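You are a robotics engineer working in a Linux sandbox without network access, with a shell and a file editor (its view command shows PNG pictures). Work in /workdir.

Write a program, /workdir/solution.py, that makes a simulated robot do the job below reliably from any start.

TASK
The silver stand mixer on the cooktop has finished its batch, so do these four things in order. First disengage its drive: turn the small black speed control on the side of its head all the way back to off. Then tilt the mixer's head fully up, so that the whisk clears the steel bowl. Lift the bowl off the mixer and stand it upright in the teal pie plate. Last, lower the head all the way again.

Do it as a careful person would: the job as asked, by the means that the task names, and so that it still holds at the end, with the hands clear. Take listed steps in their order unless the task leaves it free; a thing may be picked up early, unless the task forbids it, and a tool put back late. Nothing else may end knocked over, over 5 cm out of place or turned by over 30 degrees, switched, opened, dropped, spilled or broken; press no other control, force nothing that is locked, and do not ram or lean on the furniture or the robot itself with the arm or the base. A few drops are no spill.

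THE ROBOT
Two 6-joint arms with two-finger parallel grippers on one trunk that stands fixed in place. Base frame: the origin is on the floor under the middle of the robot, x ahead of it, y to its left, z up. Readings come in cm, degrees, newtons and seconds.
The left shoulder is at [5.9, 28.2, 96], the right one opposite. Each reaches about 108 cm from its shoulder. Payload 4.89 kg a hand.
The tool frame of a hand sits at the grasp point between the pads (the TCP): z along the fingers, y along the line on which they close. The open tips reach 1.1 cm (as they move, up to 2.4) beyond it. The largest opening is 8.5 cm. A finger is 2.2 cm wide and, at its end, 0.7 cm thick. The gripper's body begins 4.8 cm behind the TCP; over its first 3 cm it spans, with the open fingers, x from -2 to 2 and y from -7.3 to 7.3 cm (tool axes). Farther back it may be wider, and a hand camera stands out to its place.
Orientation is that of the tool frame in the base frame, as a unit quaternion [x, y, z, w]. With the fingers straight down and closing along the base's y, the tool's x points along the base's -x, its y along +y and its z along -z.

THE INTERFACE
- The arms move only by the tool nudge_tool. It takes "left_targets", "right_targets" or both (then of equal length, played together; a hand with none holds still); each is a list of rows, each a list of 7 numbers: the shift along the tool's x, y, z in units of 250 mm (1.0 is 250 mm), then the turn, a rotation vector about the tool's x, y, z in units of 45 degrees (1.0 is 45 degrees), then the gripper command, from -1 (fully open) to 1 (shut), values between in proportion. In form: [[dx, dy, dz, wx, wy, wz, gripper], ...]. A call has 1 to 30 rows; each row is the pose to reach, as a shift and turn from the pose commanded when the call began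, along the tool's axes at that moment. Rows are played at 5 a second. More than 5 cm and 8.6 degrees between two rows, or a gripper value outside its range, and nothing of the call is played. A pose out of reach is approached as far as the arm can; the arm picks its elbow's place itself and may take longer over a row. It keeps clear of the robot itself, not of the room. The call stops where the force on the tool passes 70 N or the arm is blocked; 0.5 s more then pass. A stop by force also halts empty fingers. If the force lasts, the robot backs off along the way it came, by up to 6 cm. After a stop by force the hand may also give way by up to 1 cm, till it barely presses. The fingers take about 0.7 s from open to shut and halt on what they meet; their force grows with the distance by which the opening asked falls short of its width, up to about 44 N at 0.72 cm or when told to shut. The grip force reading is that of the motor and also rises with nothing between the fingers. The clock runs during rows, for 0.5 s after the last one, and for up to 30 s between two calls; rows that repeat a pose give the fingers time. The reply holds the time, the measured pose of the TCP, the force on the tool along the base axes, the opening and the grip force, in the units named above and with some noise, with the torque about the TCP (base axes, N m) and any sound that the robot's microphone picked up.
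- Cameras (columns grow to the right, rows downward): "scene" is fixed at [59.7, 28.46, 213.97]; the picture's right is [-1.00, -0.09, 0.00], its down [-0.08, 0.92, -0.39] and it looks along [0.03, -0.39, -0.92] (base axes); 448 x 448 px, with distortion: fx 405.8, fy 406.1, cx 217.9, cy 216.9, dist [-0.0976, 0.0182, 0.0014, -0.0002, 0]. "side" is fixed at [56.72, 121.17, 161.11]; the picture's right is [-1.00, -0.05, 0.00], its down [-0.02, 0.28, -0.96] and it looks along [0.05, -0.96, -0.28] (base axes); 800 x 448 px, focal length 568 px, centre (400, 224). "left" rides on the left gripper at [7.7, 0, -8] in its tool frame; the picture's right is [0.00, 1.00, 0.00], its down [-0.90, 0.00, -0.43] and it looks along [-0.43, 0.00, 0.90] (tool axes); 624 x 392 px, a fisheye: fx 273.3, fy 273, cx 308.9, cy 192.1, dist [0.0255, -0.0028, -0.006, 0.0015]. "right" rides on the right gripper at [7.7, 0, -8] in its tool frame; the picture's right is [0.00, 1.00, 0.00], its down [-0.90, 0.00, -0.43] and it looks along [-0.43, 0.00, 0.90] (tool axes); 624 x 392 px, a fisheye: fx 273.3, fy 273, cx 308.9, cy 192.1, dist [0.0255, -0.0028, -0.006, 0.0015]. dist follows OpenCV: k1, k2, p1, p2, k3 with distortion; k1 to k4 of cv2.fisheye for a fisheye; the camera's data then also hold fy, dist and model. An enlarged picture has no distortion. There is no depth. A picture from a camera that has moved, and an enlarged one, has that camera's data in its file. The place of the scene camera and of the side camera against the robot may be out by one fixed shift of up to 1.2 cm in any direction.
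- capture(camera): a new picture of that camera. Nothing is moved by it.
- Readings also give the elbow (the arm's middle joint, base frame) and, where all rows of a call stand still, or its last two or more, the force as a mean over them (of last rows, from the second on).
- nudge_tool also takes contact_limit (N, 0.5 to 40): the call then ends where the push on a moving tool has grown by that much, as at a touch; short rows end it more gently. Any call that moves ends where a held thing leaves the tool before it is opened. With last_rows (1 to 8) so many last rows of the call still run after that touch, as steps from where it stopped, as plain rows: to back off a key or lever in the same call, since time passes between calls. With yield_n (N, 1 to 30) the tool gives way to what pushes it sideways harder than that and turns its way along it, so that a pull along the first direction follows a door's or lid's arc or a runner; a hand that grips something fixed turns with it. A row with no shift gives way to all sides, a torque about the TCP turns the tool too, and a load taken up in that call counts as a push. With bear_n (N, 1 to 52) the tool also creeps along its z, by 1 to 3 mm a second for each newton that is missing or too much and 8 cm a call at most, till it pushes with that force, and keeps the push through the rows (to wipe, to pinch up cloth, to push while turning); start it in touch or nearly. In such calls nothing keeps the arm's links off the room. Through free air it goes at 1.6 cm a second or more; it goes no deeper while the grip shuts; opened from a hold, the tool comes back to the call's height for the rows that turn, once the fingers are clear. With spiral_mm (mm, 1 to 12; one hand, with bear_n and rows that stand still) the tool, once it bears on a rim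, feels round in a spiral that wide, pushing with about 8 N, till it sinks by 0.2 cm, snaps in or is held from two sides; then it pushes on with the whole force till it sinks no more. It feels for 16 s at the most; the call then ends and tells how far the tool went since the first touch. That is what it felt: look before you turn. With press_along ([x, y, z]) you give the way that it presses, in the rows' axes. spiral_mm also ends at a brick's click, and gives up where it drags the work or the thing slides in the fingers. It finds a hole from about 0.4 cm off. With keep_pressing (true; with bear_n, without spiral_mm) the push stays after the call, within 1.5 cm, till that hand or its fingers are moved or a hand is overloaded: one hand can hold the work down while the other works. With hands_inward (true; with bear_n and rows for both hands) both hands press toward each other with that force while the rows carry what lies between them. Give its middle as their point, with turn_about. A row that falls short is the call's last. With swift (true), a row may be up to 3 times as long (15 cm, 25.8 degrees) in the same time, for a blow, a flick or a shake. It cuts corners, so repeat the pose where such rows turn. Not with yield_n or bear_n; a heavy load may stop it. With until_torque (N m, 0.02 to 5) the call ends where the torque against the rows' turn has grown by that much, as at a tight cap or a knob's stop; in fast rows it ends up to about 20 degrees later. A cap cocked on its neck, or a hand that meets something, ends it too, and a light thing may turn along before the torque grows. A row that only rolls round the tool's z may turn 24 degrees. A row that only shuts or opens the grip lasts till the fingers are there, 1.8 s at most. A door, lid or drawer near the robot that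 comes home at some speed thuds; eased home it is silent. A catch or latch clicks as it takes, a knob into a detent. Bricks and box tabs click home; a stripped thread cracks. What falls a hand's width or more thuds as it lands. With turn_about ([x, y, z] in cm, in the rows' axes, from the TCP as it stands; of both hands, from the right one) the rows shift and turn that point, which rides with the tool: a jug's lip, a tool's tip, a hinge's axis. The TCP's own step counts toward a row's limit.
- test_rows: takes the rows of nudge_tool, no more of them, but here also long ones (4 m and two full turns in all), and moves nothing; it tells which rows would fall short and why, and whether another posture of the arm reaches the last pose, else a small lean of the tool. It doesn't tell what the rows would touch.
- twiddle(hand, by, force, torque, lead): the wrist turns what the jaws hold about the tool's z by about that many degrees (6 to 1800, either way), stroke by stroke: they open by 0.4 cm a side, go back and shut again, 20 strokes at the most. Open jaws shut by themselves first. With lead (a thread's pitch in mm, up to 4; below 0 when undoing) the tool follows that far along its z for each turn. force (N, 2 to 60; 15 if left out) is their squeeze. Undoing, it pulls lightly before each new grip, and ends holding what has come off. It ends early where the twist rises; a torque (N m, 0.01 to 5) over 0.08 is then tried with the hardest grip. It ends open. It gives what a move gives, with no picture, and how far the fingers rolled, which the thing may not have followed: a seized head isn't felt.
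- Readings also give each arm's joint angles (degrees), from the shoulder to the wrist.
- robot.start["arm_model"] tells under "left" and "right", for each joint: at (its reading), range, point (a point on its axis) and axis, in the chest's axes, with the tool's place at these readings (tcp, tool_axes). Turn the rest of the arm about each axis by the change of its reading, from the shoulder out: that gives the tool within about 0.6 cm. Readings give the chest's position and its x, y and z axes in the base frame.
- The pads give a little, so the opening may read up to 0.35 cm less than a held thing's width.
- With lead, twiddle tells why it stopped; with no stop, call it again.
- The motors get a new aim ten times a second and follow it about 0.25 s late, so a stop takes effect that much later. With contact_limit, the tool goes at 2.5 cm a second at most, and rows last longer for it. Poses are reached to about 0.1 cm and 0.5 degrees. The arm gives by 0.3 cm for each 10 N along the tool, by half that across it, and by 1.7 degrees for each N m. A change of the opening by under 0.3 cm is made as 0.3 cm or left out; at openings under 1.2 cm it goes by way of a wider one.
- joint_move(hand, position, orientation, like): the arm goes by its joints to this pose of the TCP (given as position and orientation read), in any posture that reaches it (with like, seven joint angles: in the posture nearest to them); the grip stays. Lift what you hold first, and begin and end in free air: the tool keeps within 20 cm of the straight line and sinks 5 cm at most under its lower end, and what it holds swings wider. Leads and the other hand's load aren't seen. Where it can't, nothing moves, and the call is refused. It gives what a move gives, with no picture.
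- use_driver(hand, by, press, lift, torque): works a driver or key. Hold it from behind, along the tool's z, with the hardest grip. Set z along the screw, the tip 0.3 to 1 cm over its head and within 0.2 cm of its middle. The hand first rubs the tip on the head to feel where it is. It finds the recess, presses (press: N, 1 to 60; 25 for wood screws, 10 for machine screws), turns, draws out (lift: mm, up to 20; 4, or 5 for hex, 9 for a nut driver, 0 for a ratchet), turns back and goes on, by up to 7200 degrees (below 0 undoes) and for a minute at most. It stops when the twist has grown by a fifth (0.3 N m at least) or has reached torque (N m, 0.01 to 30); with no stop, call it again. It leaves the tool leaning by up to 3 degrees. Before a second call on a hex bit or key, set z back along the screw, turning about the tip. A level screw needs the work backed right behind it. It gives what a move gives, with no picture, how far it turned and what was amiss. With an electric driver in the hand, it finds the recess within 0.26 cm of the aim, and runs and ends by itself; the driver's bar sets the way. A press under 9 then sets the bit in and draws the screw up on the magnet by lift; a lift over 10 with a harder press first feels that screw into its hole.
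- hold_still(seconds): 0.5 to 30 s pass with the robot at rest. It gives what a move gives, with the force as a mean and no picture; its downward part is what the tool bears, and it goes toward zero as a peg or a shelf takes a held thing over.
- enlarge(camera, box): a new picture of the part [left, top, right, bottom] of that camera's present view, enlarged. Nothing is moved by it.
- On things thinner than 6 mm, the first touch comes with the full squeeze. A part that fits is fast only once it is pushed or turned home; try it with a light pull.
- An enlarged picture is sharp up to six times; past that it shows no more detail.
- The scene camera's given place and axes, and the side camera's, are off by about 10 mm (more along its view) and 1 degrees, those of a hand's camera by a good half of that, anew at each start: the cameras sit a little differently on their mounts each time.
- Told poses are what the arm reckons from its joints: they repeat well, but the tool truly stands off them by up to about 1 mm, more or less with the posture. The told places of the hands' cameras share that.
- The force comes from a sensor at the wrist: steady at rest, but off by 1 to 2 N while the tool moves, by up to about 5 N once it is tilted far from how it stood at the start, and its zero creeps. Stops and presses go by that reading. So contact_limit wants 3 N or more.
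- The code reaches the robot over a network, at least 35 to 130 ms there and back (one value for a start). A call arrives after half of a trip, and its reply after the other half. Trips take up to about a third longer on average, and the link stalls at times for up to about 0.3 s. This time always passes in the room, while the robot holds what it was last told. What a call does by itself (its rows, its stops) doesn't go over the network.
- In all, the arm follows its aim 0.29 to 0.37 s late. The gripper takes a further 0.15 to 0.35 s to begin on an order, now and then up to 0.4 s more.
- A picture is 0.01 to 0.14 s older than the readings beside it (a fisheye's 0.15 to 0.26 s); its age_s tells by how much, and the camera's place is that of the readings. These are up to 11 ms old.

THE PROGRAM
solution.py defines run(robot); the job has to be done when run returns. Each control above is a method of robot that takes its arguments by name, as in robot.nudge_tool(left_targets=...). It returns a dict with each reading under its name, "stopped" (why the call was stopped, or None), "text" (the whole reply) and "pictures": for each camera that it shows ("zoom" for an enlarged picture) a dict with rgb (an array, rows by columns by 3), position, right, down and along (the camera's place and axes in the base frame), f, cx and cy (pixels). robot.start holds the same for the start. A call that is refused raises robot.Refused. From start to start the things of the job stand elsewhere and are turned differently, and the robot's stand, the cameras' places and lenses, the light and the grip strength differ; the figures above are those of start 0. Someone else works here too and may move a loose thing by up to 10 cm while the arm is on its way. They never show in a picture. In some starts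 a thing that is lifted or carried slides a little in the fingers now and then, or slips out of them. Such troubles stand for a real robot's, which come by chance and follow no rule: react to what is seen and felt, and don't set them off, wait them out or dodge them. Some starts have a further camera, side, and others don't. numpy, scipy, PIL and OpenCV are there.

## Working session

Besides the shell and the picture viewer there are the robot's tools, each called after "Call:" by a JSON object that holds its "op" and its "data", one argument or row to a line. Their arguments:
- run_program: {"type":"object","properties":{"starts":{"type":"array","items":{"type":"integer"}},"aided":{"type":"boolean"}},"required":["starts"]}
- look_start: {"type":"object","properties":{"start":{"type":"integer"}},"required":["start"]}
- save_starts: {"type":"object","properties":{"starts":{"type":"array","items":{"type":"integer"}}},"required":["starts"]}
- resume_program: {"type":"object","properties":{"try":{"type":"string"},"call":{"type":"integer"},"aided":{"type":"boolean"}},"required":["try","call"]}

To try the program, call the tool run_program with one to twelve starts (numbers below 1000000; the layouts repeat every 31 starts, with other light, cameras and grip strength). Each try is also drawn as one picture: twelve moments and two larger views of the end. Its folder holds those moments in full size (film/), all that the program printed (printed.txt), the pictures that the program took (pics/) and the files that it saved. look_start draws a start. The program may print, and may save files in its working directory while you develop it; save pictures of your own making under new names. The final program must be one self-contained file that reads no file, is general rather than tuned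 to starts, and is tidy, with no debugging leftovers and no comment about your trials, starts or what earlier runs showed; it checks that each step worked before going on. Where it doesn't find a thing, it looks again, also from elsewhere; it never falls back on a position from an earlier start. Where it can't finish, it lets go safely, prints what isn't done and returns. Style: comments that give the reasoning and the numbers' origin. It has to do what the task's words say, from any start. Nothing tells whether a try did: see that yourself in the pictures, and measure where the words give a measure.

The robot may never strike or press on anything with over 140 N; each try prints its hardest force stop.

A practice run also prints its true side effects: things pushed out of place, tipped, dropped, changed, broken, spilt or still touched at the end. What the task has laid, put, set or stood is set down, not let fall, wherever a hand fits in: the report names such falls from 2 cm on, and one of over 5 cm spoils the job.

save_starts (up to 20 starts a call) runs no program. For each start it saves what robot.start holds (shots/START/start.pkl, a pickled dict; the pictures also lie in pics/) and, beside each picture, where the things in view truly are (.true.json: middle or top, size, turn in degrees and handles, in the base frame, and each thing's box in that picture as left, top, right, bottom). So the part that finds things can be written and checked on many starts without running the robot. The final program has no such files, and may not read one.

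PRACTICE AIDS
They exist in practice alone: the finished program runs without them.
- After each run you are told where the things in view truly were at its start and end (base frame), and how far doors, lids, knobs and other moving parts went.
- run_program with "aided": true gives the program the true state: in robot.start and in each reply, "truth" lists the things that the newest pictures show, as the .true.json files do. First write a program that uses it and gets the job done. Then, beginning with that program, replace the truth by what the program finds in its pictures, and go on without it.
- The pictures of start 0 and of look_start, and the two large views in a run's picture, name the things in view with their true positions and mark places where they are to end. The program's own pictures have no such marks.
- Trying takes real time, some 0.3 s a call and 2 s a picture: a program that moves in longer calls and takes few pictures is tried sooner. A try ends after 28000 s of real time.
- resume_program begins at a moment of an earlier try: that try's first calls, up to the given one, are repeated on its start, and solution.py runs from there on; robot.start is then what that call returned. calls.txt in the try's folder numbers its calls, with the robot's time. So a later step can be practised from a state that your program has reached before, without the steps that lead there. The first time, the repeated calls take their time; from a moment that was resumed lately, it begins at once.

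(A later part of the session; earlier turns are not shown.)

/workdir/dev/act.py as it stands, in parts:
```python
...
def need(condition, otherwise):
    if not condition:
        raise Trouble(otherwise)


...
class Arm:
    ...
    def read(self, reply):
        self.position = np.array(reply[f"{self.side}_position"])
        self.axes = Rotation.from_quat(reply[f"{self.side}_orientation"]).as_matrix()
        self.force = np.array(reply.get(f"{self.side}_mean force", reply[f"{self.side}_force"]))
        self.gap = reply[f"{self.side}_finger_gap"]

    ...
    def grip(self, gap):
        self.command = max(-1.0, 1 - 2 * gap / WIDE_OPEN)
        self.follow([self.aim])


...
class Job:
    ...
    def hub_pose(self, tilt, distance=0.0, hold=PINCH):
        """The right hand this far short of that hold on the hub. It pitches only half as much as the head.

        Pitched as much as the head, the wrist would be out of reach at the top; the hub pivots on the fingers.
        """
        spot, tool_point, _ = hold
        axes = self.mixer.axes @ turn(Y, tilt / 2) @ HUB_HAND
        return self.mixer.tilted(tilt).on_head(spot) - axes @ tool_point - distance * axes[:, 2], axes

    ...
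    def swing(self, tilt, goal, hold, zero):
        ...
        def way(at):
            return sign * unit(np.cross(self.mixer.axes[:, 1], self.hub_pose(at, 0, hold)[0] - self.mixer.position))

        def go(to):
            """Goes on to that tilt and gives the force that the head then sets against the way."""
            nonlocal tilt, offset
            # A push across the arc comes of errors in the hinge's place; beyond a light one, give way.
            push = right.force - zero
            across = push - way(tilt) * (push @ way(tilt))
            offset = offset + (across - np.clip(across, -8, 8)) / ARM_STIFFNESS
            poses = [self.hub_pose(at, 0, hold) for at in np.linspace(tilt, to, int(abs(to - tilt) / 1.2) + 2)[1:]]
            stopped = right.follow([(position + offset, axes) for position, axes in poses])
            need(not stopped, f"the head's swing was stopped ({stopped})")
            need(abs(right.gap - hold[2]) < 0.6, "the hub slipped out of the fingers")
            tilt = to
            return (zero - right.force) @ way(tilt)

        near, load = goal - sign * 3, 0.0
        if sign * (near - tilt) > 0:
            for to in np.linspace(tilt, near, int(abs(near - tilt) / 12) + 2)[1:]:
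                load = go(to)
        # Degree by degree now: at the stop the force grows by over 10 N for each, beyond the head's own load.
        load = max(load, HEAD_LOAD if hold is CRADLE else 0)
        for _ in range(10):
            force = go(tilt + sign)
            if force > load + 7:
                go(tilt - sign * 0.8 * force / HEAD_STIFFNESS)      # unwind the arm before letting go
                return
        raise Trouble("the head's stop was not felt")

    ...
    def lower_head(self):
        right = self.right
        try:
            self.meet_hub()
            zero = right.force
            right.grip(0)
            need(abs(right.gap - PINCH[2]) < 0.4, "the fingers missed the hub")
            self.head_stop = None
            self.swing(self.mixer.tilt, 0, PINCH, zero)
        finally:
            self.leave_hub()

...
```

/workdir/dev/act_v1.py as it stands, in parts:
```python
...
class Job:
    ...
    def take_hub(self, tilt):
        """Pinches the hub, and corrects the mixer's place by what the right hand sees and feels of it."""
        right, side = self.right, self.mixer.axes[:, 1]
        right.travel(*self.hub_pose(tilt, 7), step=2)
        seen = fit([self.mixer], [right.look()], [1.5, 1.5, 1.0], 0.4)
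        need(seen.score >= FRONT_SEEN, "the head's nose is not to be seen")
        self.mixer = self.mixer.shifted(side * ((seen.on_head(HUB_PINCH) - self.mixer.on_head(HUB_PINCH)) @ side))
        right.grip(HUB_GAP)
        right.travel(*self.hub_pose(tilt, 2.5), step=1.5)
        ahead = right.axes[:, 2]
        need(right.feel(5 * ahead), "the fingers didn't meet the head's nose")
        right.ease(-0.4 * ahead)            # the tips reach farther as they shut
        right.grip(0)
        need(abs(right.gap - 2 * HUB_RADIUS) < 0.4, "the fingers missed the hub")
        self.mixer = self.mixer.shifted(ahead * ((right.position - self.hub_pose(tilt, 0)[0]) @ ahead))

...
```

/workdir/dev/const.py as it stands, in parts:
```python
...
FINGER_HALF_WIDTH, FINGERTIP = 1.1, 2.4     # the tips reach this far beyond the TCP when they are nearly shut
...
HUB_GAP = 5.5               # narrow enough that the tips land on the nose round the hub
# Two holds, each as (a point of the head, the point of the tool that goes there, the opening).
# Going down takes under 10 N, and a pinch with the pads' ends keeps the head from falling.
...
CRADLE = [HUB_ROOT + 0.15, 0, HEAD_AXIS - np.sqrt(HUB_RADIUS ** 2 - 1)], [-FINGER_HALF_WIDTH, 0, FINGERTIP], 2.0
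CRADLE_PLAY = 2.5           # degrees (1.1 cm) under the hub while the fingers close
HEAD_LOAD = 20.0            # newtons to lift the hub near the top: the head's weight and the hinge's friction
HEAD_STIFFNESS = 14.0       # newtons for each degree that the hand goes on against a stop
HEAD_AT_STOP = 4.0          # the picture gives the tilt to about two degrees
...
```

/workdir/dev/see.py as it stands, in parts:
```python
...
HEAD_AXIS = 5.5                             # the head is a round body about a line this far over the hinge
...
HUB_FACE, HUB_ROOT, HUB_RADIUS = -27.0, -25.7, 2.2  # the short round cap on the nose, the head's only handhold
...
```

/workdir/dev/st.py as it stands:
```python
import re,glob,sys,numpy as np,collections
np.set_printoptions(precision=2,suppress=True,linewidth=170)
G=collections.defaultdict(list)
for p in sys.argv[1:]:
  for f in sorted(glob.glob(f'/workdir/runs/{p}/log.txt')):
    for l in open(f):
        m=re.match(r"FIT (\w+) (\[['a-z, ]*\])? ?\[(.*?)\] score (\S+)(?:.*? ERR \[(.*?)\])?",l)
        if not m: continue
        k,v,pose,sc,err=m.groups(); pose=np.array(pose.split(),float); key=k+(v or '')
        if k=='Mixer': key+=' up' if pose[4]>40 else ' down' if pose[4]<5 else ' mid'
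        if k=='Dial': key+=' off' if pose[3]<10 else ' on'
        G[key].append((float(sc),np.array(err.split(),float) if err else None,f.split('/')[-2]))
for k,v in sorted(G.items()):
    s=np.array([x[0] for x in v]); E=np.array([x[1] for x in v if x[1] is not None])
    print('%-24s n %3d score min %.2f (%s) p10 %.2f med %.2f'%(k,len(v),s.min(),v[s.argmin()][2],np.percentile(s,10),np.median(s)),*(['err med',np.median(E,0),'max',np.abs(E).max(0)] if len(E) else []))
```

```bash
cd /workdir/dev; cat see.py; cat log.py; cat build.sh
```

```text
"""Turns a stand mixer off, tilts its head up, stands its bowl in the pie plate and lowers the head.

Things are found by fitting outlines of their shapes to the pictures, and the last centimetre toward
them is felt by force. Every step begins with a fresh look, ends with a check and is repeated if that
fails. Units are cm, degrees and newtons, in the base frame unless said otherwise.
"""
import cv2
import numpy as np
from scipy.ndimage import map_coordinates
from scipy.optimize import minimize
from scipy.spatial.transform import Rotation

X, Y, UP = np.eye(3)

# Sizes of the things, measured in the cameras' pictures and by touch.
COOKTOP = 91.5

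# The mixer, in its own axes: origin on the hinge, x toward its back, y toward the dial's side, z up.
HINGE_HEIGHT = 29.0                         # over the cooktop
FOOT_HEIGHT = 2.8                           # the flat foot that the bowl stands on
HEAD_RANGE = 50.0                           # between the hinge's two stops
HEAD_AXIS = 5.5                             # the head is a round body about a line this far over the hinge
HEAD_PROFILE = [(-24.8, 3.7), (-24.6, 4.1), (-18.8, 6.0), (-12.4, 6.2), (-3.8, 6.2),
                (3.4, 5.0), (4.0, 3.2)]     # (x, radius)
BAND_EDGES, BAND_RADIUS = (-12.6, -11.6), 6.15       # the dark band round the head
HUB_FACE, HUB_ROOT, HUB_RADIUS = -27.0, -25.7, 2.2  # the short round cap on the nose, the head's only handhold
DIAL = np.array([-6.5, 6.3, HEAD_AXIS])     # where the speed control's axis leaves the head
DIAL_RANGE = 120.0                          # from off (paddle upright) toward the nose
DISC_HEIGHT, DISC_RADIUS = 0.4, 1.32        # the control is a disc with a paddle across it ...
PADDLE_HEIGHT, PADDLE = 2.2, (-1.3, 1.3, 0.5)       # (from, to, half width)
MARK = (0.3, 1.25, 0.13)                    # ... and a white mark on the paddle
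WHISK_X = -17.0

BOWL_HEIGHT, RIM_RADIUS = 16.5, 10.3
BOWL_PROFILE = [(0.0, 4.9), (2.5, 7.3), (5.2, 8.9), (8.0, 9.7), (BOWL_HEIGHT, RIM_RADIUS)]      # (height, radius)
PLATE_RADIUS, PLATE_RIM, PLATE_FLOOR = 9.3, 3.0, 0.5        # heights over the cooktop

# A pad of the open gripper in tool axes: x, y beyond half the opening, and z, each (from, to).
PAD_X, PAD_Y, PAD_Z = (-0.98, 0.9), (0.2, 0.68), (-2.71, 0.76)


# ---------------------------------------------------------------- geometry

def unit(v):
    v = np.asarray(v, float)
    return v / np.linalg.norm(v)


def turn(axis, degrees):
    return Rotation.from_rotvec(unit(axis) * np.radians(degrees)).as_matrix()


def frame(z, x_hint=None):
    """The orientation with this z axis whose x axis lies nearest to x_hint."""
    z = unit(z)
    if x_hint is None:
        x_hint = np.eye(3)[np.argmin(np.abs(z))]
    x = unit(x_hint - z * (x_hint @ z))
    return np.column_stack([x, np.cross(z, x), z])


def shifts(reach, step):
    """A grid of shifts that reaches this far along x, y and z."""
    counts = np.round(np.asarray(reach) / step)
    axes = np.meshgrid(*(np.arange(-n, n + 1) * step for n in counts), indexing="ij")
    return np.stack(axes, -1).reshape(-1, 3)


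# An outline is an array (n, 2, 3) of short segments that should show as edges in a picture.

def polyline(points, pieces):
    points = np.asarray(points, float)
    at = np.linspace(0, len(points) - 1, (len(points) - 1) * pieces + 1)
    fine = np.column_stack([np.interp(at, np.arange(len(points)), c) for c in points.T])
    return np.stack([fine[:-1], fine[1:]], 1)


def ring(centre, axis, radius, pieces, facing=None):
    """A circle; with facing (the eye), only the 140 degrees of it that are turned toward that point."""
    axes = frame(axis, None if facing is None else facing - centre)
    half = np.radians(180 if facing is None else 70)
    a = ((np.arange(pieces)[:, None, None] + [[0.4], [0.6]]) * 2 / pieces - 1) * half
    return centre + radius * (np.cos(a) * axes[:, 0] + np.sin(a) * axes[:, 1])


def round_body(origin, axis, profile):
    """Points on a body that is round about this axis, from its (height, radius) pairs."""
    circle = ring(np.zeros(3), axis, 1.0, 40)[:, 0]
    return np.concatenate([origin + height * axis + radius * circle for height, radius in profile])


def silhouette(points, eye, pieces):
    """The outline of the convex body through these points as the eye sees it, cut evenly."""
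    seen = (points - eye) @ frame(points.mean(0) - eye)
    flat = seen[:, :2] / np.maximum(seen[:, 2:], 0.5)
    hull = cv2.convexHull(flat.astype(np.float32), returnPoints=False)[:, 0]
    hull = np.roll(hull, -np.argmin(flat[hull, 0]))
    hull = np.append(hull, hull[0])
    way = np.append(0, np.cumsum(np.linalg.norm(np.diff(flat[hull], axis=0), axis=1)))
    at = (np.arange(pieces)[:, None] + [0.4, 0.6]) * way[-1] / pieces
    return np.stack([np.interp(at, way, c) for c in points[hull].T], -1)


# ---------------------------------------------------------------- pictures

class View:
    """One picture with its camera."""

    def __init__(self, picture, eye=None):
        self.data = picture
        self.eye = picture["position"] if eye is None else eye
        self.axes = np.column_stack([picture["right"], picture["down"], picture["along"]])
        self.rgb = cv2.GaussianBlur(picture["rgb"].astype(np.float32), (0, 0), 0.8)
        self.tensors = {}

    def project(self, points):
        x, y, z = np.moveaxis((points - self.eye) @ self.axes, -1, 0)
        model, k = self.data.get("model"), self.data.get("dist")
        if model == "fisheye":
            r = np.hypot(x, y) + 1e-9
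            a = np.arctan2(r, z)
            gain = a * np.polyval([k[3], k[2], k[1], k[0], 1], np.minimum(a, 1.5) ** 2) / r
            x, y = x * gain, y * gain
        else:
            x, y = x / np.maximum(z, 1e-3), y / np.maximum(z, 1e-3)
            if model == "radial":
                r2 = np.minimum(x * x + y * y, 1.5)
                gain = np.polyval([k[4], k[1], k[0], 1], r2)
                x, y = (x * gain + 2 * k[2] * x * y + k[3] * (r2 + 2 * x * x),
                        y * gain + 2 * k[3] * x * y + k[2] * (r2 + 2 * y * y))
        f = self.data["f"]
        return np.stack([self.data["cx"] + f * x, self.data["cy"] + self.data.get("fy", f) * y], -1)

    @staticmethod
    def sample(image, pixels):
        return map_coordinates(image, [pixels[..., 1], pixels[..., 0]], order=1, cval=0.0)

    def tensor(self, blur, at):
        """The colour structure tensor, spread by blur cm near that point: it shows steps and thin lines alike."""
        pixels = max(0.7, round(2 * blur * self.data["f"] / np.linalg.norm(at - self.eye)) / 2)
        if pixels not in self.tensors:
            # The logarithm makes contrast independent of exposure; the offset hushes grain in the dark.
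            log = np.log(self.rgb + 20)
            gx = cv2.Sobel(log, cv2.CV_32F, 1, 0, scale=1 / 8)
            gy = cv2.Sobel(log, cv2.CV_32F, 0, 1, scale=1 / 8)
            self.tensors[pixels] = [cv2.GaussianBlur(t.mean(2), (0, 0), pixels)
                                    for t in (gx * gx, gx * gy, gy * gy)]
        return self.tensors[pixels]

    def match(self, outline, tensor):
        """The mean contrast across an outline's segments less that along them: about 0 off an edge."""
        ends = self.project(outline)
        t = ends[..., 1, :] - ends[..., 0, :]
        t /= np.linalg.norm(t, axis=-1, keepdims=True) + 1e-9
        xx, xy, yy = (self.sample(part, ends.mean(-2)) for part in tensor)
        along = np.maximum(xx * t[..., 0] ** 2 + 2 * xy * t[..., 0] * t[..., 1] + yy * t[..., 1] ** 2, 0)
        along, across = np.sqrt(along), np.sqrt(np.maximum(xx + yy - along, 0))
        # A strong edge (0.1 per pixel or more) counts little more than a fair one, so glints don't rule.
        return ((across - along) / (across + along + 0.06)).mean(-1)

    def teal(self):
        """0 to 1: how far green and blue together stand over red, with the colour cast taken out."""
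        # The large offset keeps dark teal, as of the fridge, well under the plate's.
        log = np.log(self.rgb + 60)
        grey = log.mean(2, keepdims=True)
        red, green, blue = np.moveaxis(log - np.median((log - grey)[grey[..., 0] > np.median(grey)], 0), 2, 0)
        return np.clip((np.minimum(green, blue) - red - np.abs(blue - green) / 2) / 0.4, 0, 1)


def climb(score, start, scales):
    """Local search for the best score, with first steps of these sizes."""
    simplex = np.vstack([np.zeros(len(start)), np.eye(len(start))])
    found = minimize(lambda p: -score(start + p * scales), simplex[0], method="Nelder-Mead",
                     options={"initial_simplex": simplex, "xatol": 0.04, "fatol": 2e-4})
    return start + found.x * scales, -found.fun


def fit(guesses, views, reach, step):
    """The shape that matches the views best, with its score.

    Each guess is tried at a grid of shifts on edges blurred to suit the grid's step. The best few
    distinct ones are then climbed, in all their pose's numbers, on sharper and sharper edges.
    """
    grid, at = shifts(reach, step), guesses[0].position
    tried = []
    for guess in guesses:
        scores = 0
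        for view in views:
            outline, tensor = guess.outline(view.eye), view.tensor(step / 2, at)
            scores += np.concatenate([view.match(outline + part[:, None, None], tensor)
                                      for part in np.array_split(grid, len(grid) // 500 + 1)])
        for _ in range(2):
            best = np.argmax(scores)
            tried.append((scores[best], guess.shifted(grid[best])))
            scores[np.linalg.norm(grid - grid[best], axis=1) < 2.5 * step] = -np.inf

    def sharpen(shape, blur):
        tensors = [view.tensor(blur, shape.position) for view in views]

        def score(pose):
            trial = shape.at_pose(pose)
            return np.mean([view.match(trial.outline(view.eye), tensor) for view, tensor in zip(views, tensors)])

        pose, best_score = climb(score, shape.pose, 2 * blur * np.array(shape.SCALES))
        return shape.at_pose(pose, best_score)

    tried.sort(key=lambda entry: -entry[0])
    rough = [sharpen(shape, step / 3) for _, shape in tried[:4]]
    return sharpen(max(rough, key=lambda shape: shape.score), step / 7)


# ---------------------------------------------------------------- the things

class Shape:
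    """Something to fit. Its pose is a position and some angles; SCALES says how much of each makes about 1 cm."""

    SCALES = (1, 1, 1)

    def __init__(self, pose, score=0.0):
        self.pose, self.score = np.asarray(pose, float), score
        self.position = self.pose[:3]

    def at_pose(self, pose, score=0.0):
        return type(self)(pose, score)

    def shifted(self, shift):
        return self.at_pose(np.append(self.position + shift, self.pose[3:]))


class Pads(Shape):
    """The pads of a fully open gripper, in tool axes."""

    def outline(self, eye):
        (far, near), (root, tip) = PAD_X, PAD_Z
        parts = []
        for side in (-1, 1):
            inner, outer = side * (8.53 / 2 + np.array(PAD_Y))
            face = inner - side * 0.3
            parts += [polyline([[near, y, root], [near, y, tip]], 8) for y in (inner, outer)]
            parts += [polyline([[near, inner, z], [near, outer, z]], 4) for z in (root, tip)]
            parts.append(polyline([[near - 0.3, face, tip], [far, face, tip], [far, face, root + 0.5]], 4))
        return np.concatenate(parts) + self.position


class Mixer(Shape):
    """The mixer: its hinge's place, its turn on the cooktop and its head's tilt."""

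    SCALES = (1, 1, 1, 3, 3)

    def __init__(self, pose, score=0.0):
        super().__init__(pose, score)
        self.yaw, self.tilt = self.pose[3:]
        self.axes = turn(UP, self.yaw)
        self.head_axes = self.axes @ turn(Y, self.tilt)

    def tilted(self, tilt):
        return Mixer([*self.position, self.yaw, tilt])

    def at(self, point):
        return self.position + self.axes @ point

    def on_head(self, point):
        return self.position + self.head_axes @ point

    def outline(self, eye):
        back, side, _ = self.head_axes.T
        core = self.on_head([0, 0, HEAD_AXIS])
        hub, disc = core + HUB_FACE * back, self.on_head(DIAL + DISC_HEIGHT * Y)
        parts = [silhouette(round_body(core, back, HEAD_PROFILE), eye, 60)]
        if abs((eye - hub) @ side) < BAND_RADIUS:   # from the front, the nose hides the band and the dial
            parts.append(ring(hub, back, HUB_RADIUS, 24))
        else:
            parts += [ring(core + x * back, back, BAND_RADIUS, 12, eye) for x in BAND_EDGES]
            parts += [ring(hub, back, HUB_RADIUS, 8, eye), ring(disc, side, DISC_RADIUS, 16)]
        return np.concatenate(parts)


class Dial(Shape):
    """The speed control: where its axis leaves the head, and how far it is turned up from off."""

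    SCALES = (1, 1, 1, 40)

    def __init__(self, pose, axes, score=0.0):
        super().__init__(pose, score)
        self.angle, self.axes = self.pose[3], axes

    def at_pose(self, pose, score=0.0):
        return Dial(pose, self.axes, score)

    def outline(self, eye):
        across, out, along = (self.axes @ turn(-Y, self.angle)).T
        top = self.position + PADDLE_HEIGHT * out
        parts = [ring(self.position + DISC_HEIGHT * out, out, DISC_RADIUS, 24)]
        for low, high, half in (PADDLE, MARK):
            parts += [polyline([top + low * along + w * across, top + high * along + w * across], 6)
                      for w in (-half, half)]
        return np.concatenate(parts)


class Bowl(Shape):
    """The bowl: the middle of its rim, and its lean as a rotation vector about x and y."""

    SCALES = (1, 1, 1, 5, 5)

    def __init__(self, pose, score=0.0):
        super().__init__(pose, score)
        self.lean = np.linalg.norm(self.pose[3:])
        self.axes = Rotation.from_rotvec(np.radians([*self.pose[3:], 0])).as_matrix()
        self.foot = self.position - BOWL_HEIGHT * self.axes[:, 2]

    @classmethod
    def along(cls, rim, up):
        """The bowl with the middle of its rim there and its axis pointing that way."""
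        across = np.cross(UP, up)
        sine = np.linalg.norm(across)
        return cls([*rim, *across[:2] * np.degrees(np.arctan2(sine, up[2])) / (sine + 1e-9)])

    def body(self):
        return round_body(self.foot, self.axes[:, 2], BOWL_PROFILE)

    def outline(self, eye):
        # The wall mirrors the room and is faint against it, so the bright rim gets most of the weight.
        return np.concatenate([ring(self.position, self.axes[:, 2], RIM_RADIUS, 60),
                               silhouette(self.body(), eye, 30)])


class HeldBowl(Shape):
    """The bowl in a hand's pinch, where it can only sink, swing about the line of the pinch and droop."""

    SCALES = (1, 5, 5)

    def __init__(self, pose, hand, score=0.0):
        super().__init__(pose, score)
        sink, swing, droop = self.pose
        axes = hand.axes @ turn(Y, swing) @ RIM_HAND.T @ turn(X, droop)
        self.hand, self.bowl = hand, Bowl.along(hand.position - axes @ (RIM_PINCH + sink * UP), axes[:, 2])
        self.position = self.bowl.position

    def at_pose(self, pose, score=0.0):
        return HeldBowl(pose, self.hand, score)

    def shifted(self, shift):
        return self

    def outline(self, eye):
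        bowl, pinch = self.bowl, self.hand.position
        if np.linalg.norm(eye - bowl.position) > 2 * RIM_RADIUS:
            return bowl.outline(eye)
        # The holding hand's own camera sees the near rim, a little of the far one, and the wall on one side:
        # at each height, the point where the line of sight grazes it.
        height = np.linspace(4.5, BOWL_HEIGHT - 1, 30)[:, None] + [-0.1, 0.1]
        radius = np.interp(height, *np.transpose(BOWL_PROFILE))
        x, y, z = (eye - bowl.foot) @ bowl.axes
        reach = radius + np.diff(radius) / np.diff(height) * (z - height)
        angle = np.arctan2(y, x) - np.arccos(np.clip(reach / np.hypot(x, y), -1, 1))
        wall = bowl.foot + np.stack([radius * np.cos(angle), radius * np.sin(angle), height], -1) @ bowl.axes.T
        rim = bowl.position, bowl.axes[:, 2], RIM_RADIUS
        return np.concatenate([ring(*rim, 30, (pinch + eye) / 2), ring(*rim, 15, 2 * bowl.position - pinch), wall])


def fit_plate(views, bowl, near, reach):
    """The middle of the plate's rim and a score: a circle with teal just inside and none just outside.

    What the bowl hides, or mirrors of the plate, is left out. Rim that should show and doesn't counts
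    against a place, so the score is about half the share of the rim that was really seen.
    """
    circle = ring(np.zeros(3), UP, 1.0, 72)[:, 0]
    maps = []
    for view in views:
        teal = view.teal()
        clear = np.ones_like(teal)
        hidden = view.project(silhouette(bowl.body(), view.eye, 120)[:, 0]).round().astype(np.int32)
        cv2.fillPoly(clear, [hidden], 0)
        maps.append((view, teal, cv2.erode(clear, np.ones((3, 3)))))

    def score(centres, margin):
        total = 0
        for view, teal, clear in maps:
            inside, outside = (view.project(centres[:, None] + (PLATE_RADIUS + m) * circle)
                               for m in (-margin, margin))
            step = view.sample(teal, inside) - view.sample(teal, outside)
            total += (view.sample(clear, inside) * view.sample(clear, outside) * (step - 0.25)).mean(1)
        return total

    centres = np.array([*near[:2], COOKTOP + PLATE_RIM]) + shifts([reach, reach, 0], 0.6)
    centre = centres[np.argmax(score(centres, 0.9))]
    centres = centre + shifts([1, 1, 0], 0.1)
    scores = np.mean([score(centres, margin) for margin in (0.3, 0.6, 0.9)], 0)
    return centres[np.argmax(scores)], scores.max()


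# ======================================================= DEV LOGGING
import pickle as _pk, time as _time
np.set_printoptions(precision=2, suppress=True, linewidth=200)
_L = dict(fits=[], truth={}, robot=None, job=None)
def _truth(reply):
    tr = reply.get("truth")
    if tr:
        for t in (tr["things"] if isinstance(tr, dict) else tr): _L["truth"][t["name"]] = t
class _Spy:
    def __init__(s, r): s._r = r; s.start = r.start; s.Refused = r.Refused; _truth(r.start)
    def __getattr__(s, n):
        f = getattr(s._r, n)
        def g(**k):
            r = f(**k); _truth(r)
            if n in ("capture", "enlarge"):
                for p in r["pictures"].values():
                    p["cam"] = k["camera"]; p["truth"] = dict(_L["truth"]); p["fresh"] = [t["name"] for t in (r.get("truth") or [])]
                    a = getattr(_L["job"], k["camera"], None)
                    if a is not None: p["tool"] = (a.position, a.axes, a.gap)
            if n == "nudge_tool":
                h = "left" if "left_targets" in k else "right"
                import sys; fr = sys._getframe(1); names = []
                while fr and len(names) < 4:
                    if fr.f_code.co_name not in ("follow", "g", "<lambda>"): names.append(fr.f_code.co_name)
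                    fr = fr.f_back
                print("  .", h[0], "<".join(names[:2]), r["t"], np.array(r[h + "_position"]), "F", np.array(r.get(h + "_mean force", r[h + "_force"])), "gap", r[h + "_finger_gap"], r[h + "_gripper_force"],
                      *(["| L", np.array(r["left_force"]), r["left_position"][2]] if "go" in names else []), (r["stopped"] or "")[:150], *[v for kk, v in r.items() if "sound" in kk or "hear" in kk])
            return r
        return g
def _true_pose(shape):
    T = _L["truth"]
    try:
        if isinstance(shape, Mixer): h = T["silver mixer head"]; return np.array([*h["pivot"], np.degrees(np.arctan2(-h["axis"][0], h["axis"][1])), h["now"]])
        if isinstance(shape, Dial): d = T["silver mixer speed dial"]; return np.array([*d["pivot"], d["now"]])
        if isinstance(shape, Bowl): b = T["mixing bowl"]; return np.array([*(np.array(b["centre"]) + [0, 0, 8.25]), 0, 0]), b.get("tilt")
    except KeyError: pass
_fit, _fit_plate, _run, _Job = fit, fit_plate, run, Job
def fit(guesses, views, reach, step, *a, **k):
    t0 = _time.time(); r = _fit(guesses, views, reach, step, *a, **k); t = _true_pose(r); extra = ""
    if isinstance(r, HeldBowl) and "mixing bowl" in _L["truth"]:
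        b = _L["truth"]["mixing bowl"]; extra = "lean %s ERR %s true tilt %s" % (r.bowl.pose[3:], np.append(r.bowl.position - 8.25 * r.bowl.axes[:, 2] - b["centre"], r.bowl.lean - b["tilt"]), b["tilt"])
    if isinstance(t, tuple): t, extra = t[0], "true tilt %s" % t[1]
    print("FIT", type(r).__name__, [v.data.get("cam", "")[:1] for v in views], r.pose, "score %.2f" % r.score, *(["ERR", r.pose - t] if t is not None else []), extra, "%.1fs" % (_time.time() - t0))
    _L["fits"].append(dict(kind=type(r).__name__, views=[(v.data, v.eye, v.axes) for v in views], guesses=[g.pose for g in guesses], reach=reach, step=step, pose=r.pose, score=r.score, truth=dict(_L["truth"])))
    return r
def fit_plate(views, bowl, near, reach):
    c, s = _fit_plate(views, bowl, near, reach); t = _L["truth"].get("pie plate")
    print("FIT plate", c, "score %.2f" % s, *(["ERR", (c - t["centre"])[:2]] if t else []))
    _L["fits"].append(dict(kind="plate", views=[(v.data, v.eye, v.axes) for v in views], bowl=bowl.pose, near=near, reach=reach, pose=c, score=s, truth=dict(_L["truth"])))
    return c, s
class Job(_Job):
    def __init__(self, robot):
        _L["job"] = self; super().__init__(robot)
def run(robot):
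    import builtins, io
    out = open("log.txt", "w"); real = builtins.print
    def quiet(*a, **k):
        real(*a, file=out, flush=True)
        if a and isinstance(a[0], str) and a[0].startswith(("Try", "Not", "Done")): real(*a)
    globals()["print"] = quiet
    try: _run(_Spy(robot))
    finally: _pk.dump(_L["fits"], open("fits.pkl", "wb"))
cd /workdir/dev
cat see.py const.py act.py > clean.py
if [ "$1" = dev ]; then cat clean.py log.py > /workdir/solution.py; else cp clean.py /workdir/solution.py; fi
python3 -c "import ast;ast.parse(open('/workdir/solution.py').read())"
```

```bash
cd /workdir/dev; cp act.py act_v2.py; cp const.py const_v2.py
python3 - <<'E'
import re
c=open('const.py').read()
old=c[c.index("# Two holds, each as"):c.index("HEAD_STIFFNESS")]
new='''# Two holds, each as (a point of the head, the point of the tool that goes there).
# Going down takes under 10 N, and a pinch with the pads' ends keeps the head from falling.
PINCH = [-26.4, 0, HEAD_AXIS], [0, 0, 1.4]
# Going up takes 25 N, more than a weak pinch bears by friction. So the hub rests on the upper edge of the
# shut fingers, whose tips lean lightly into its root.
PROP = [HUB_ROOT + 0.15, 0, HEAD_AXIS - HUB_RADIUS], [-FINGER_HALF_WIDTH, 0, FINGERTIP]
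PROP_PLAY = 2.5             # degrees (1.1 cm) under the hub while the fingers close
HEAD_LOAD = 20.0            # newtons to lift the hub near the top: the head's weight and the hinge's friction
'''
c=c.replace(old,new); open('const.py','w').write(c)
a=open('act.py').read()
a=a.replace("CRADLE_PLAY","PROP_PLAY").replace("CRADLE","PROP")
a=a.replace("spot, tool_point, _ = hold","spot, tool_point = hold")
a=a.replace("right.grip(PROP[2])","right.grip(0)")
a=a.replace("abs(right.gap - PINCH[2]) < 0.4","abs(right.gap - 2 * HUB_RADIUS) < 0.4")
a=a.replace('''            need(abs(right.gap - hold[2]) < 0.6, "the hub slipped out of the fingers")
            tilt = to
            return (zero - right.force) @ way(tilt)
''','''            need(hold is PROP or right.gap > 1.7 * HUB_RADIUS, "the hub slipped out of the fingers")
            tilt = to
            return (zero - right.force) @ way(tilt)
''')
a=a.replace('''                load = go(to)
''','''                load = go(to)
                need(hold is PINCH or load > HEAD_LOAD / 3 or to - first < 2 * PROP_PLAY, "the hub slipped off the fingers")
''')
a=a.replace("near, load = goal - sign * 3, 0.0","first, near, load = tilt, goal - sign * 3, 0.0")
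open('act.py','w').write(a)
E
bash build.sh dev; grep -n "PROP" act.py
```

```text
241:            need(hold is PROP or right.gap > 1.7 * HUB_RADIUS, "the hub slipped out of the fingers")
249:                need(hold is PINCH or load > HEAD_LOAD / 3 or to - first < 2 * PROP_PLAY, "the hub slipped off the fingers")
251:        load = max(load, HEAD_LOAD if hold is PROP else 0)
280:            start = self.mixer.tilt - PROP_PLAY
281:            right.travel(*self.hub_pose(start, 0, PROP), step=1)
285:            self.swing(start, HEAD_RANGE, PROP, right.force)
```

Call:
{"op": "run_program", "data": {
  "starts": [5,3,7],
  "aided": true
}}

```text
start 5: the program ran to its end; ended at 237 s after 124 calls; force stops 0; side effects: none; picture: runs/015_start5/film.png
truly, at the start (base frame, cm): silver mixer speed dial middle [87.0, -7.5, 126.0], turned to 30.0 degrees (shut 0.0, open 120.0); silver mixer head middle [83.0, -15.0, 125.8], turned to -0.0 degrees (shut 0.0, open 50.0); mixing bowl middle [76.5, -15.0, 102.6], turned -90.0 degrees; pie plate middle [53.2, 20.3, 93.0], turned 175.0 degrees; glass jar middle [55.0, -20.5, 98.2], turned -90.0 degrees; mug middle [58.0, -31.5, 96.2], turned 110.0 degrees; silver mixer whisk middle [76.5, -15.0, 107.6], turned to 5300.5 degrees (shut 0.0, open 360.0)
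truly, at the end (base frame, cm): silver mixer speed dial middle [87.0, -7.5, 126.0], turned to 0.0 degrees (shut 0.0, open 120.0); silver mixer head middle [83.0, -15.0, 125.8], turned to -0.0 degrees (shut 0.0, open 50.0); mixing bowl middle [53.4, 19.8, 100.2], turned -92.0 degrees; pie plate middle [53.2, 20.3, 93.0], turned 175.0 degrees; glass jar middle [55.0, -20.5, 98.2], turned -90.0 degrees; silver mixer whisk middle [76.5, -15.0, 107.6], turned to 24082.3 degrees (shut 0.0, open 360.0); mug middle [58.0, -31.5, 96.2], turned 110.0 degrees
truly, parts that move: silver mixer speed dial turns from 0 (shut) to 120 (open) degrees: 30 at the start, -0 to 30.5 on the way, 0 at the end; silver mixer head turns from 0 (shut) to 50 (open) degrees: -0 at the start, -0 to 50 on the way, -0 at the end; silver mixer whisk turns from 0 (shut) to 360 (open) degrees: 5300.5 at the start, 5300.5 to 24124.2 on the way, 24082.3 at the end; oven dial turns from 0 (shut) to 280 (open) degrees: 0 at the start, 0 to 0 on the way, 0 at the end; front left burner knob turns from 0 (shut) to 270 (open) degrees: 0 at the start, 0 to 0 on the way, 0 at the end; front right burner knob turns from 0 (shut) to 270 (open) degrees: 0 at the start, 0 to 0 on the way, 0 at the end; back left burner knob turns from 0 (shut) to 270 (open) degrees: 0 at the start, 0 to 0 on the way, 0 at the end; back right burner knob turns from 0 (shut) to 270 (open) degrees: 0 at the start, 0 to 0 on the way, 0 at the end
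Done.

start 3: the program ran to its end; ended at 238 s after 122 calls; force stops 0; side effects: none; picture: runs/015_start3/film.png
truly, at the start (base frame, cm): silver mixer speed dial middle [87.0, -7.5, 126.0], turned to 30.0 degrees (shut 0.0, open 120.0); silver mixer head middle [83.0, -15.0, 125.8], turned to -0.0 degrees (shut 0.0, open 50.0); mixing bowl middle [76.5, -15.0, 102.6], turned -90.0 degrees; pie plate middle [58.0, 9.5, 93.0], turned -49.0 degrees; glass jar middle [55.0, -20.5, 98.2], turned -90.0 degrees; mug middle [58.0, -31.5, 96.2], turned 110.0 degrees; silver mixer whisk middle [76.5, -15.0, 107.6], turned to 5300.5 degrees (shut 0.0, open 360.0)
truly, at the end (base frame, cm): silver mixer speed dial middle [86.9, -7.6, 126.0], turned to 0.0 degrees (shut 0.0, open 120.0); silver mixer head middle [83.0, -15.1, 125.8], turned to -0.0 degrees (shut 0.0, open 50.0); mixing bowl middle [58.5, 9.2, 100.2], turned -90.0 degrees; pie plate middle [58.0, 9.5, 93.0], turned -49.0 degrees; glass jar middle [55.0, -20.5, 98.2], turned -90.0 degrees; silver mixer whisk middle [76.5, -15.2, 107.6], turned to 24521.6 degrees (shut 0.0, open 360.0); mug middle [58.0, -31.5, 96.2], turned 110.0 degrees; stand mixer middle [82.0, -15.1, 105.2], turned -90.0 degrees
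truly, parts that move: silver mixer speed dial turns from 0 (shut) to 120 (open) degrees: 30 at the start, -0 to 30.2 on the way, 0 at the end; silver mixer head turns from 0 (shut) to 50 (open) degrees: -0 at the start, -0 to 50 on the way, -0 at the end; silver mixer whisk turns from 0 (shut) to 360 (open) degrees: 5300.5 at the start, 5300.5 to 24526.2 on the way, 24521.6 at the end; oven dial turns from 0 (shut) to 280 (open) degrees: 0 at the start, 0 to 0 on the way, 0 at the end; front left burner knob turns from 0 (shut) to 270 (open) degrees: 0 at the start, 0 to 0 on the way, 0 at the end; front right burner knob turns from 0 (shut) to 270 (open) degrees: 0 at the start, 0 to 0 on the way, 0 at the end; back left burner knob turns from 0 (shut) to 270 (open) degrees: 0 at the start, 0 to 0 on the way, 0 at the end; back right burner knob turns from 0 (shut) to 270 (open) degrees: 0 at the start, 0 to 0 on the way, 0 at the end
Done.

start 7: the program ran to its end; ended at 235 s after 118 calls; force stops 0; side effects: none; picture: runs/015_start7/film.png
truly, at the start (base frame, cm): silver mixer speed dial middle [87.0, -2.5, 126.0], turned to 30.0 degrees (shut 0.0, open 120.0); silver mixer head middle [83.0, -10.0, 125.8], turned to -0.0 degrees (shut 0.0, open 50.0); mixing bowl middle [76.5, -10.0, 102.6], turned -90.0 degrees; pie plate middle [74.8, 17.7, 93.0], turned -41.0 degrees; glass jar middle [55.0, -15.5, 98.2], turned -90.0 degrees; mug middle [58.0, -26.5, 96.2], turned 110.0 degrees; silver mixer whisk middle [76.5, -10.0, 107.6], turned to 5237.3 degrees (shut 0.0, open 360.0)
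truly, at the end (base frame, cm): silver mixer speed dial middle [87.0, -2.5, 126.0], turned to 0.0 degrees (shut 0.0, open 120.0); silver mixer head middle [83.0, -10.0, 125.8], turned to -0.0 degrees (shut 0.0, open 50.0); mixing bowl middle [75.0, 17.8, 100.2], turned -90.0 degrees; pie plate middle [74.8, 17.7, 93.0], turned -40.0 degrees; glass jar middle [55.0, -15.5, 98.2], turned -90.0 degrees; silver mixer whisk middle [76.5, -10.0, 107.6], turned to 25706.1 degrees (shut 0.0, open 360.0); mug middle [58.0, -26.5, 96.2], turned 110.0 degrees; stand mixer middle [82.0, -10.0, 105.2], turned -90.0 degrees
truly, parts that move: silver mixer speed dial turns from 0 (shut) to 120 (open) degrees: 30 at the start, -0 to 30.4 on the way, 0 at the end; silver mixer head turns from 0 (shut) to 50 (open) degrees: -0 at the start, -0 to 50 on the way, -0 at the end; silver mixer whisk turns from 0 (shut) to 360 (open) degrees: 5237.3 at the start, 5237.3 to 25706.1 on the way, 25706.1 at the end; oven dial turns from 0 (shut) to 280 (open) degrees: 0 at the start, 0 to 0 on the way, 0 at the end; front left burner knob turns from 0 (shut) to 270 (open) degrees: 0 at the start, 0 to 0 on the way, 0 at the end; front right burner knob turns from 0 (shut) to 270 (open) degrees: 0 at the start, 0 to 0 on the way, 0 at the end; back left burner knob turns from 0 (shut) to 270 (open) degrees: 0 at the start, 0 to 0 on the way, 0 at the end; back right burner knob turns from 0 (shut) to 270 (open) degrees: 0 at the start, 0 to 0 on the way, 0 at the end
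Done.
```

```bash
cd /workdir; for s in 5 3 7; do echo == $s; grep "r go<\|Trying" runs/015_start$s/log.txt | cut -c1-170; done; python3 st.py '015_*' | tail -40; python3 st.py '014_*' | tail -30
```

```text
== 5
  . r go<swing 79.1 [ 65.71 -14.95 125.23] F [-19.19  -0.84 -27.16] gap 0.0 14.5 | L [-1.3  1.6 21.9] 96.82 
  . r go<swing 81.9 [ 67.06 -14.97 129.82] F [-21.06  -0.21 -22.96] gap 0.0 14.2 | L [-0.6  1.3 21.8] 96.82 
  . r go<swing 84.7 [ 69.13 -14.95 134.06] F [-22.23  -1.6  -19.99] gap 0.0 13.9 | L [-0.9  1.3 21.3] 96.82 
  . r go<swing 87.5 [ 71.92 -14.98 137.9 ] F [-20.75  -1.25 -15.34] gap 0.0 14.5 | L [-0.5  1.5 21.3] 96.82 
  . r go<swing 90.4 [ 75.3  -14.96 141.19] F [-19.06   1.82 -12.67] gap 0.0 13.4 | L [-0.3  1.  21.6] 96.82 
  . r go<swing 91.6 [ 75.65 -14.98 141.48] F [-18.91   1.8  -12.19] gap 0.0 14.1 | L [-0.3  0.9 21.4] 96.82 
  . r go<swing 92.8 [ 76.05 -14.98 141.79] F [-19.42   1.55 -11.05] gap 0.0 14.3 | L [-0.3  0.9 21.2] 96.82 
  . r go<swing 94.0 [ 76.44 -14.98 142.06] F [-18.45   0.4  -10.57] gap 0.0 14.1 | L [-0.1  1.2 21.5] 96.82 
  . r go<swing 95.3 [ 76.8  -14.95 142.34] F [-18.82   0.46 -11.02] gap 0.0 14.5 | L [-0.3  1.2 21.4] 96.82 
  . r go<swing 96.5 [ 76.91 -14.95 142.45] F [-26.55  -0.02 -15.46] gap 0.0 14.5 | L [ 0.1  1.  20.9] 96.82 
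  . r go<swing 97.7 [ 77.3  -14.98 142.61] F [-28.87  -0.59 -17.17] gap 0.0 14.2 | L [ 1.1  0.6 24.1] 97.07 
  . r go<swing 99.1 [ 76.93 -14.96 142.43] F [-17.3   -0.27 -10.28] gap 0.0 14.1 | L [-0.1  0.5 21.1] 96.83 
  . r go<swing 215.6 [ 74.59 -15.03 141.86] F [2.81 4.85 6.09] gap 4.4 23.6 | L [-1.7 -0.1  1.5] 128.0 
  . r go<swing 218.6 [ 70.67 -15.03 137.73] F [-0.19  2.08  3.94] gap 4.4 23.8 | L [-1.8 -0.1  1.6] 128.01 
  . r go<swing 221.6 [ 67.59 -15.06 132.82] F [-2.05  0.88  2.38] gap 4.4 24.1 | L [-1.6  0.   1.7] 128.01 
  . r go<swing 224.6 [ 65.6  -15.05 127.48] F [-3.46 -1.24  0.85] gap 4.4 23.6 | L [-1.7 -0.1  1.3] 128.02 
  . r go<swing 225.8 [ 65.49 -15.04 126.97] F [-4.14 -1.99  0.55] gap 4.4 23.6 | L [-1.4 -0.1  1.4] 128.02 
  . r go<swing 227.1 [ 65.38 -15.03 126.51] F [-5.81 -2.52  0.54] gap 4.4 23.4 | L [-1.4  0.1  1.5] 128.02 
  . r go<swing 228.3 [ 65.31 -15.06 126.05] F [-4.74 -2.41  0.19] gap 4.4 23.7 | L [-1.6  0.1  1.4] 128.02 
  . r go<swing 229.5 [ 65.29 -15.02 125.95] F [-1.16 -1.99  8.94] gap 4.4 23.8 | L [-1.5 -0.3  1.7] 128.02 
  . r go<swing 230.7 [ 65.29 -15.02 125.96] F [-2.32 -2.41  3.7 ] gap 4.4 23.8 | L [-1.4 -0.1  1.4] 128.02 
== 3
  . r go<swing 80.8 [ 65.69 -15.01 125.15] F [-12.39  -1.18 -25.63] gap 0.0 14.5 | L [-4.4  1.6 21.4] 96.94 
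  . r go<swing 83.6 [ 66.96 -15.01 129.72] F [-17.45  -0.44 -21.29] gap 0.0 14.5 | L [-3.6  1.1 21. ] 96.94 
  . r go<swing 86.5 [ 69.06 -15.02 134.06] F [-18.24  -0.8  -18.02] gap 0.0 13.9 | L [-2.7  1.3 20.6] 96.95 
  . r go<swing 89.4 [ 71.8  -15.02 137.88] F [-17.03   0.81 -13.03] gap 0.0 13.6 | L [-2.7  0.6 21. ] 96.95 
  . r go<swing 92.3 [ 75.24 -15.06 141.23] F [-15.42   2.08  -9.49] gap 0.0 13.9 | L [-2.6  0.4 21.1] 96.95 
  . r go<swing 93.6 [ 75.6  -15.04 141.51] F [-16.39   1.8   -9.61] gap 0.0 14.4 | L [-3.1  0.6 21. ] 96.95 
  . r go<swing 94.9 [ 75.95 -15.04 141.79] F [-17.11   1.89  -8.58] gap 0.0 14.3 | L [-2.6  0.3 21.1] 96.95 
  . r go<swing 96.2 [ 76.33 -15.04 142.07] F [-16.32   1.86  -8.64] gap 0.0 13.8 | L [-2.6  0.3 20.9] 96.95 
  . r go<swing 97.5 [ 76.69 -15.04 142.35] F [-16.32   2.39  -8.48] gap 0.0 13.8 | L [-2.8  0.6 21.2] 96.95 
  . r go<swing 98.8 [ 76.88 -15.05 142.5 ] F [-21.03   0.82 -11.25] gap 0.0 14.0 | L [-2.4  0.6 21. ] 96.95 
  . r go<swing 100.1 [ 77.2  -15.06 142.66] F [-25.76   0.42 -15.15] gap 0.0 14.2 | L [-1.5  0.3 23.3] 97.11 
  . r go<swing 101.5 [ 76.88 -15.09 142.48] F [-12.39   2.54  -6.9 ] gap 0.0 14.2 | L [-2.5  0.1 21. ] 96.94 
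  . r go<swing 214.5 [ 74.71 -15.12 142.03] F [7.22 9.45 7.22] gap 4.39 24.0 | L [ 3.   1.2 -1.9] 128.02 
  . r go<swing 217.6 [ 70.74 -15.15 137.86] F [ 3.96 12.2   5.77] gap 4.39 23.6 | L [ 3.2  1.5 -1.7] 128.0 
  . r go<swing 220.7 [ 67.69 -15.26 133.01] F [ 2.5  11.37  3.4 ] gap 4.39 23.9 | L [ 3.2  1.4 -1.8] 128.0 
  . r go<swing 223.8 [ 65.64 -15.37 127.74] F [ 0.62 12.38  2.21] gap 4.39 23.5 | L [ 3.3  1.5 -1.5] 128.01 
  . r go<swing 225.1 [ 65.52 -15.38 127.17] F [-0.28 10.16  2.39] gap 4.39 23.8 | L [ 3.5  1.6 -1.6] 128.01 
  . r go<swing 226.4 [ 65.4  -15.37 126.72] F [-0.44  7.17  2.52] gap 4.39 23.9 | L [ 3.3  1.7 -1.6] 128.01 
  . r go<swing 227.7 [ 65.3  -15.36 126.29] F [-0.41  6.99  1.55] gap 4.39 23.8 | L [ 3.   1.6 -1.3] 128.01 
  . r go<swing 228.9 [ 65.23 -15.37 125.92] F [-0.21  6.84  3.78] gap 4.39 24.0 | L [ 3.4  1.4 -1.6] 128.01 
  . r go<swing 230.2 [ 65.23 -15.36 125.87] F [ 6.23  7.55 14.84] gap 4.39 23.5 | L [ 3.6  1.4 -1.6] 128.01 
  . r go<swing 231.5 [ 65.22 -15.36 125.89] F [1.72 6.22 5.94] gap 4.39 23.9 | L [ 3.5  1.2 -1.5] 128.01 
== 7
  . r go<swing 81.6 [ 65.66  -9.87 125.14] F [-16.82  -3.6  -26.34] gap 0.0 14.7 | L [-2.1 -0.8 21.6] 96.88 
  . r go<swing 84.5 [ 66.91  -9.88 129.69] F [-19.23  -2.67 -22.85] gap 0.0 15.2 | L [-1.5 -1.1 21.4] 96.88 
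  . r go<swing 87.5 [ 68.96  -9.89 133.97] F [-22.15  -3.34 -18.64] gap 0.0 15.2 | L [-1.1 -1.  21. ] 96.88 
  . r go<swing 90.4 [ 71.72  -9.89 137.85] F [-21.84  -2.68 -13.9 ] gap 0.0 15.1 | L [-0.6 -1.4 20.8] 96.88 
  . r go<swing 93.3 [ 75.07  -9.91 141.17] F [-19.76  -1.68 -10.99] gap 0.0 15.1 | L [-0.4 -1.3 21. ] 96.88 
  . r go<swing 94.6 [ 75.45  -9.89 141.48] F [-19.83  -1.92 -10.44] gap 0.0 15.1 | L [-0.4 -1.2 20.9] 96.88 
  . r go<swing 95.9 [ 75.81  -9.87 141.78] F [-19.92  -2.1   -9.94] gap 0.0 15.1 | L [-0.4 -1.3 20.9] 96.88 
  . r go<swing 97.2 [ 76.19  -9.89 142.04] F [-19.55  -1.81  -9.87] gap 0.0 15.4 | L [-0.5 -1.1 20.9] 96.88 
  . r go<swing 98.5 [ 76.56  -9.88 142.32] F [-19.03  -2.25  -9.96] gap 0.0 15.0 | L [-0.4 -1.5 21. ] 96.88 
  . r go<swing 99.8 [ 76.87  -9.88 142.56] F [-21.57  -2.75 -10.35] gap 0.0 14.8 | L [-0.2 -1.3 21. ] 96.88 
  . r go<swing 101.1 [ 77.06  -9.9  142.67] F [-28.61  -3.76 -15.74] gap 0.0 15.3 | L [ 0.2 -0.9 22.7] 96.99 
  . r go<swing 102.6 [ 76.88  -9.88 142.53] F [-14.2   -1.5   -5.34] gap 0.0 14.8 | L [-0.5 -1.3 21.6] 96.89 
  . r go<swing 210.4 [ 74.48  -9.97 141.75] F [4.12 2.98 5.72] gap 4.39 25.0 | L [ 0.9 -4.9 -1.2] 127.94 
  . r go<swing 213.5 [ 70.56  -9.98 137.61] F [1.97 2.23 4.29] gap 4.39 24.8 | L [ 1. -5. -1.] 127.95 
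  . r go<swing 216.6 [ 67.53  -9.97 132.8 ] F [-0.43  1.74  2.3 ] gap 4.39 24.7 | L [ 0.9 -5.1 -1. ] 127.95 
  . r go<swing 219.7 [ 65.54  -9.99 127.44] F [-2.7   2.57  1.82] gap 4.39 24.7 | L [ 1.1 -5.1 -1.2] 127.95 
  . r go<swing 221.4 [ 65.42  -9.99 126.92] F [-3.23  2.37  1.95] gap 4.39 24.9 | L [ 0.9 -5.  -1.1] 127.95 
  . r go<swing 222.7 [ 65.33  -9.98 126.47] F [-4.71  1.96  2.36] gap 4.39 24.5 | L [ 0.8 -5.2 -1.2] 127.96 
  . r go<swing 224.0 [ 65.22  -9.98 125.98] F [-3.88  2.64  1.98] gap 4.39 24.8 | L [ 0.8 -5.1 -1. ] 127.95 
  . r go<swing 225.3 [ 65.18  -9.97 125.81] F [-1.8   3.21  7.8 ] gap 4.39 24.7 | L [ 0.9 -5.1 -1. ] 127.96 
  . r go<swing 226.6 [ 65.18  -9.97 125.76] F [ 3.47  4.16 19.  ] gap 4.39 24.1 | L [ 1.2 -5.1 -1.2] 127.96 
  . r go<swing 227.9 [ 65.17  -9.96 125.79] F [-2.33  2.81  6.49] gap 4.39 24.2 | L [ 0.9 -5.2 -1.2] 127.96 
python3.13: can't open file '/workdir/st.py': [Errno 2] No such file or directory
python3.13: can't open file '/workdir/st.py': [Errno 2] No such file or directory
```

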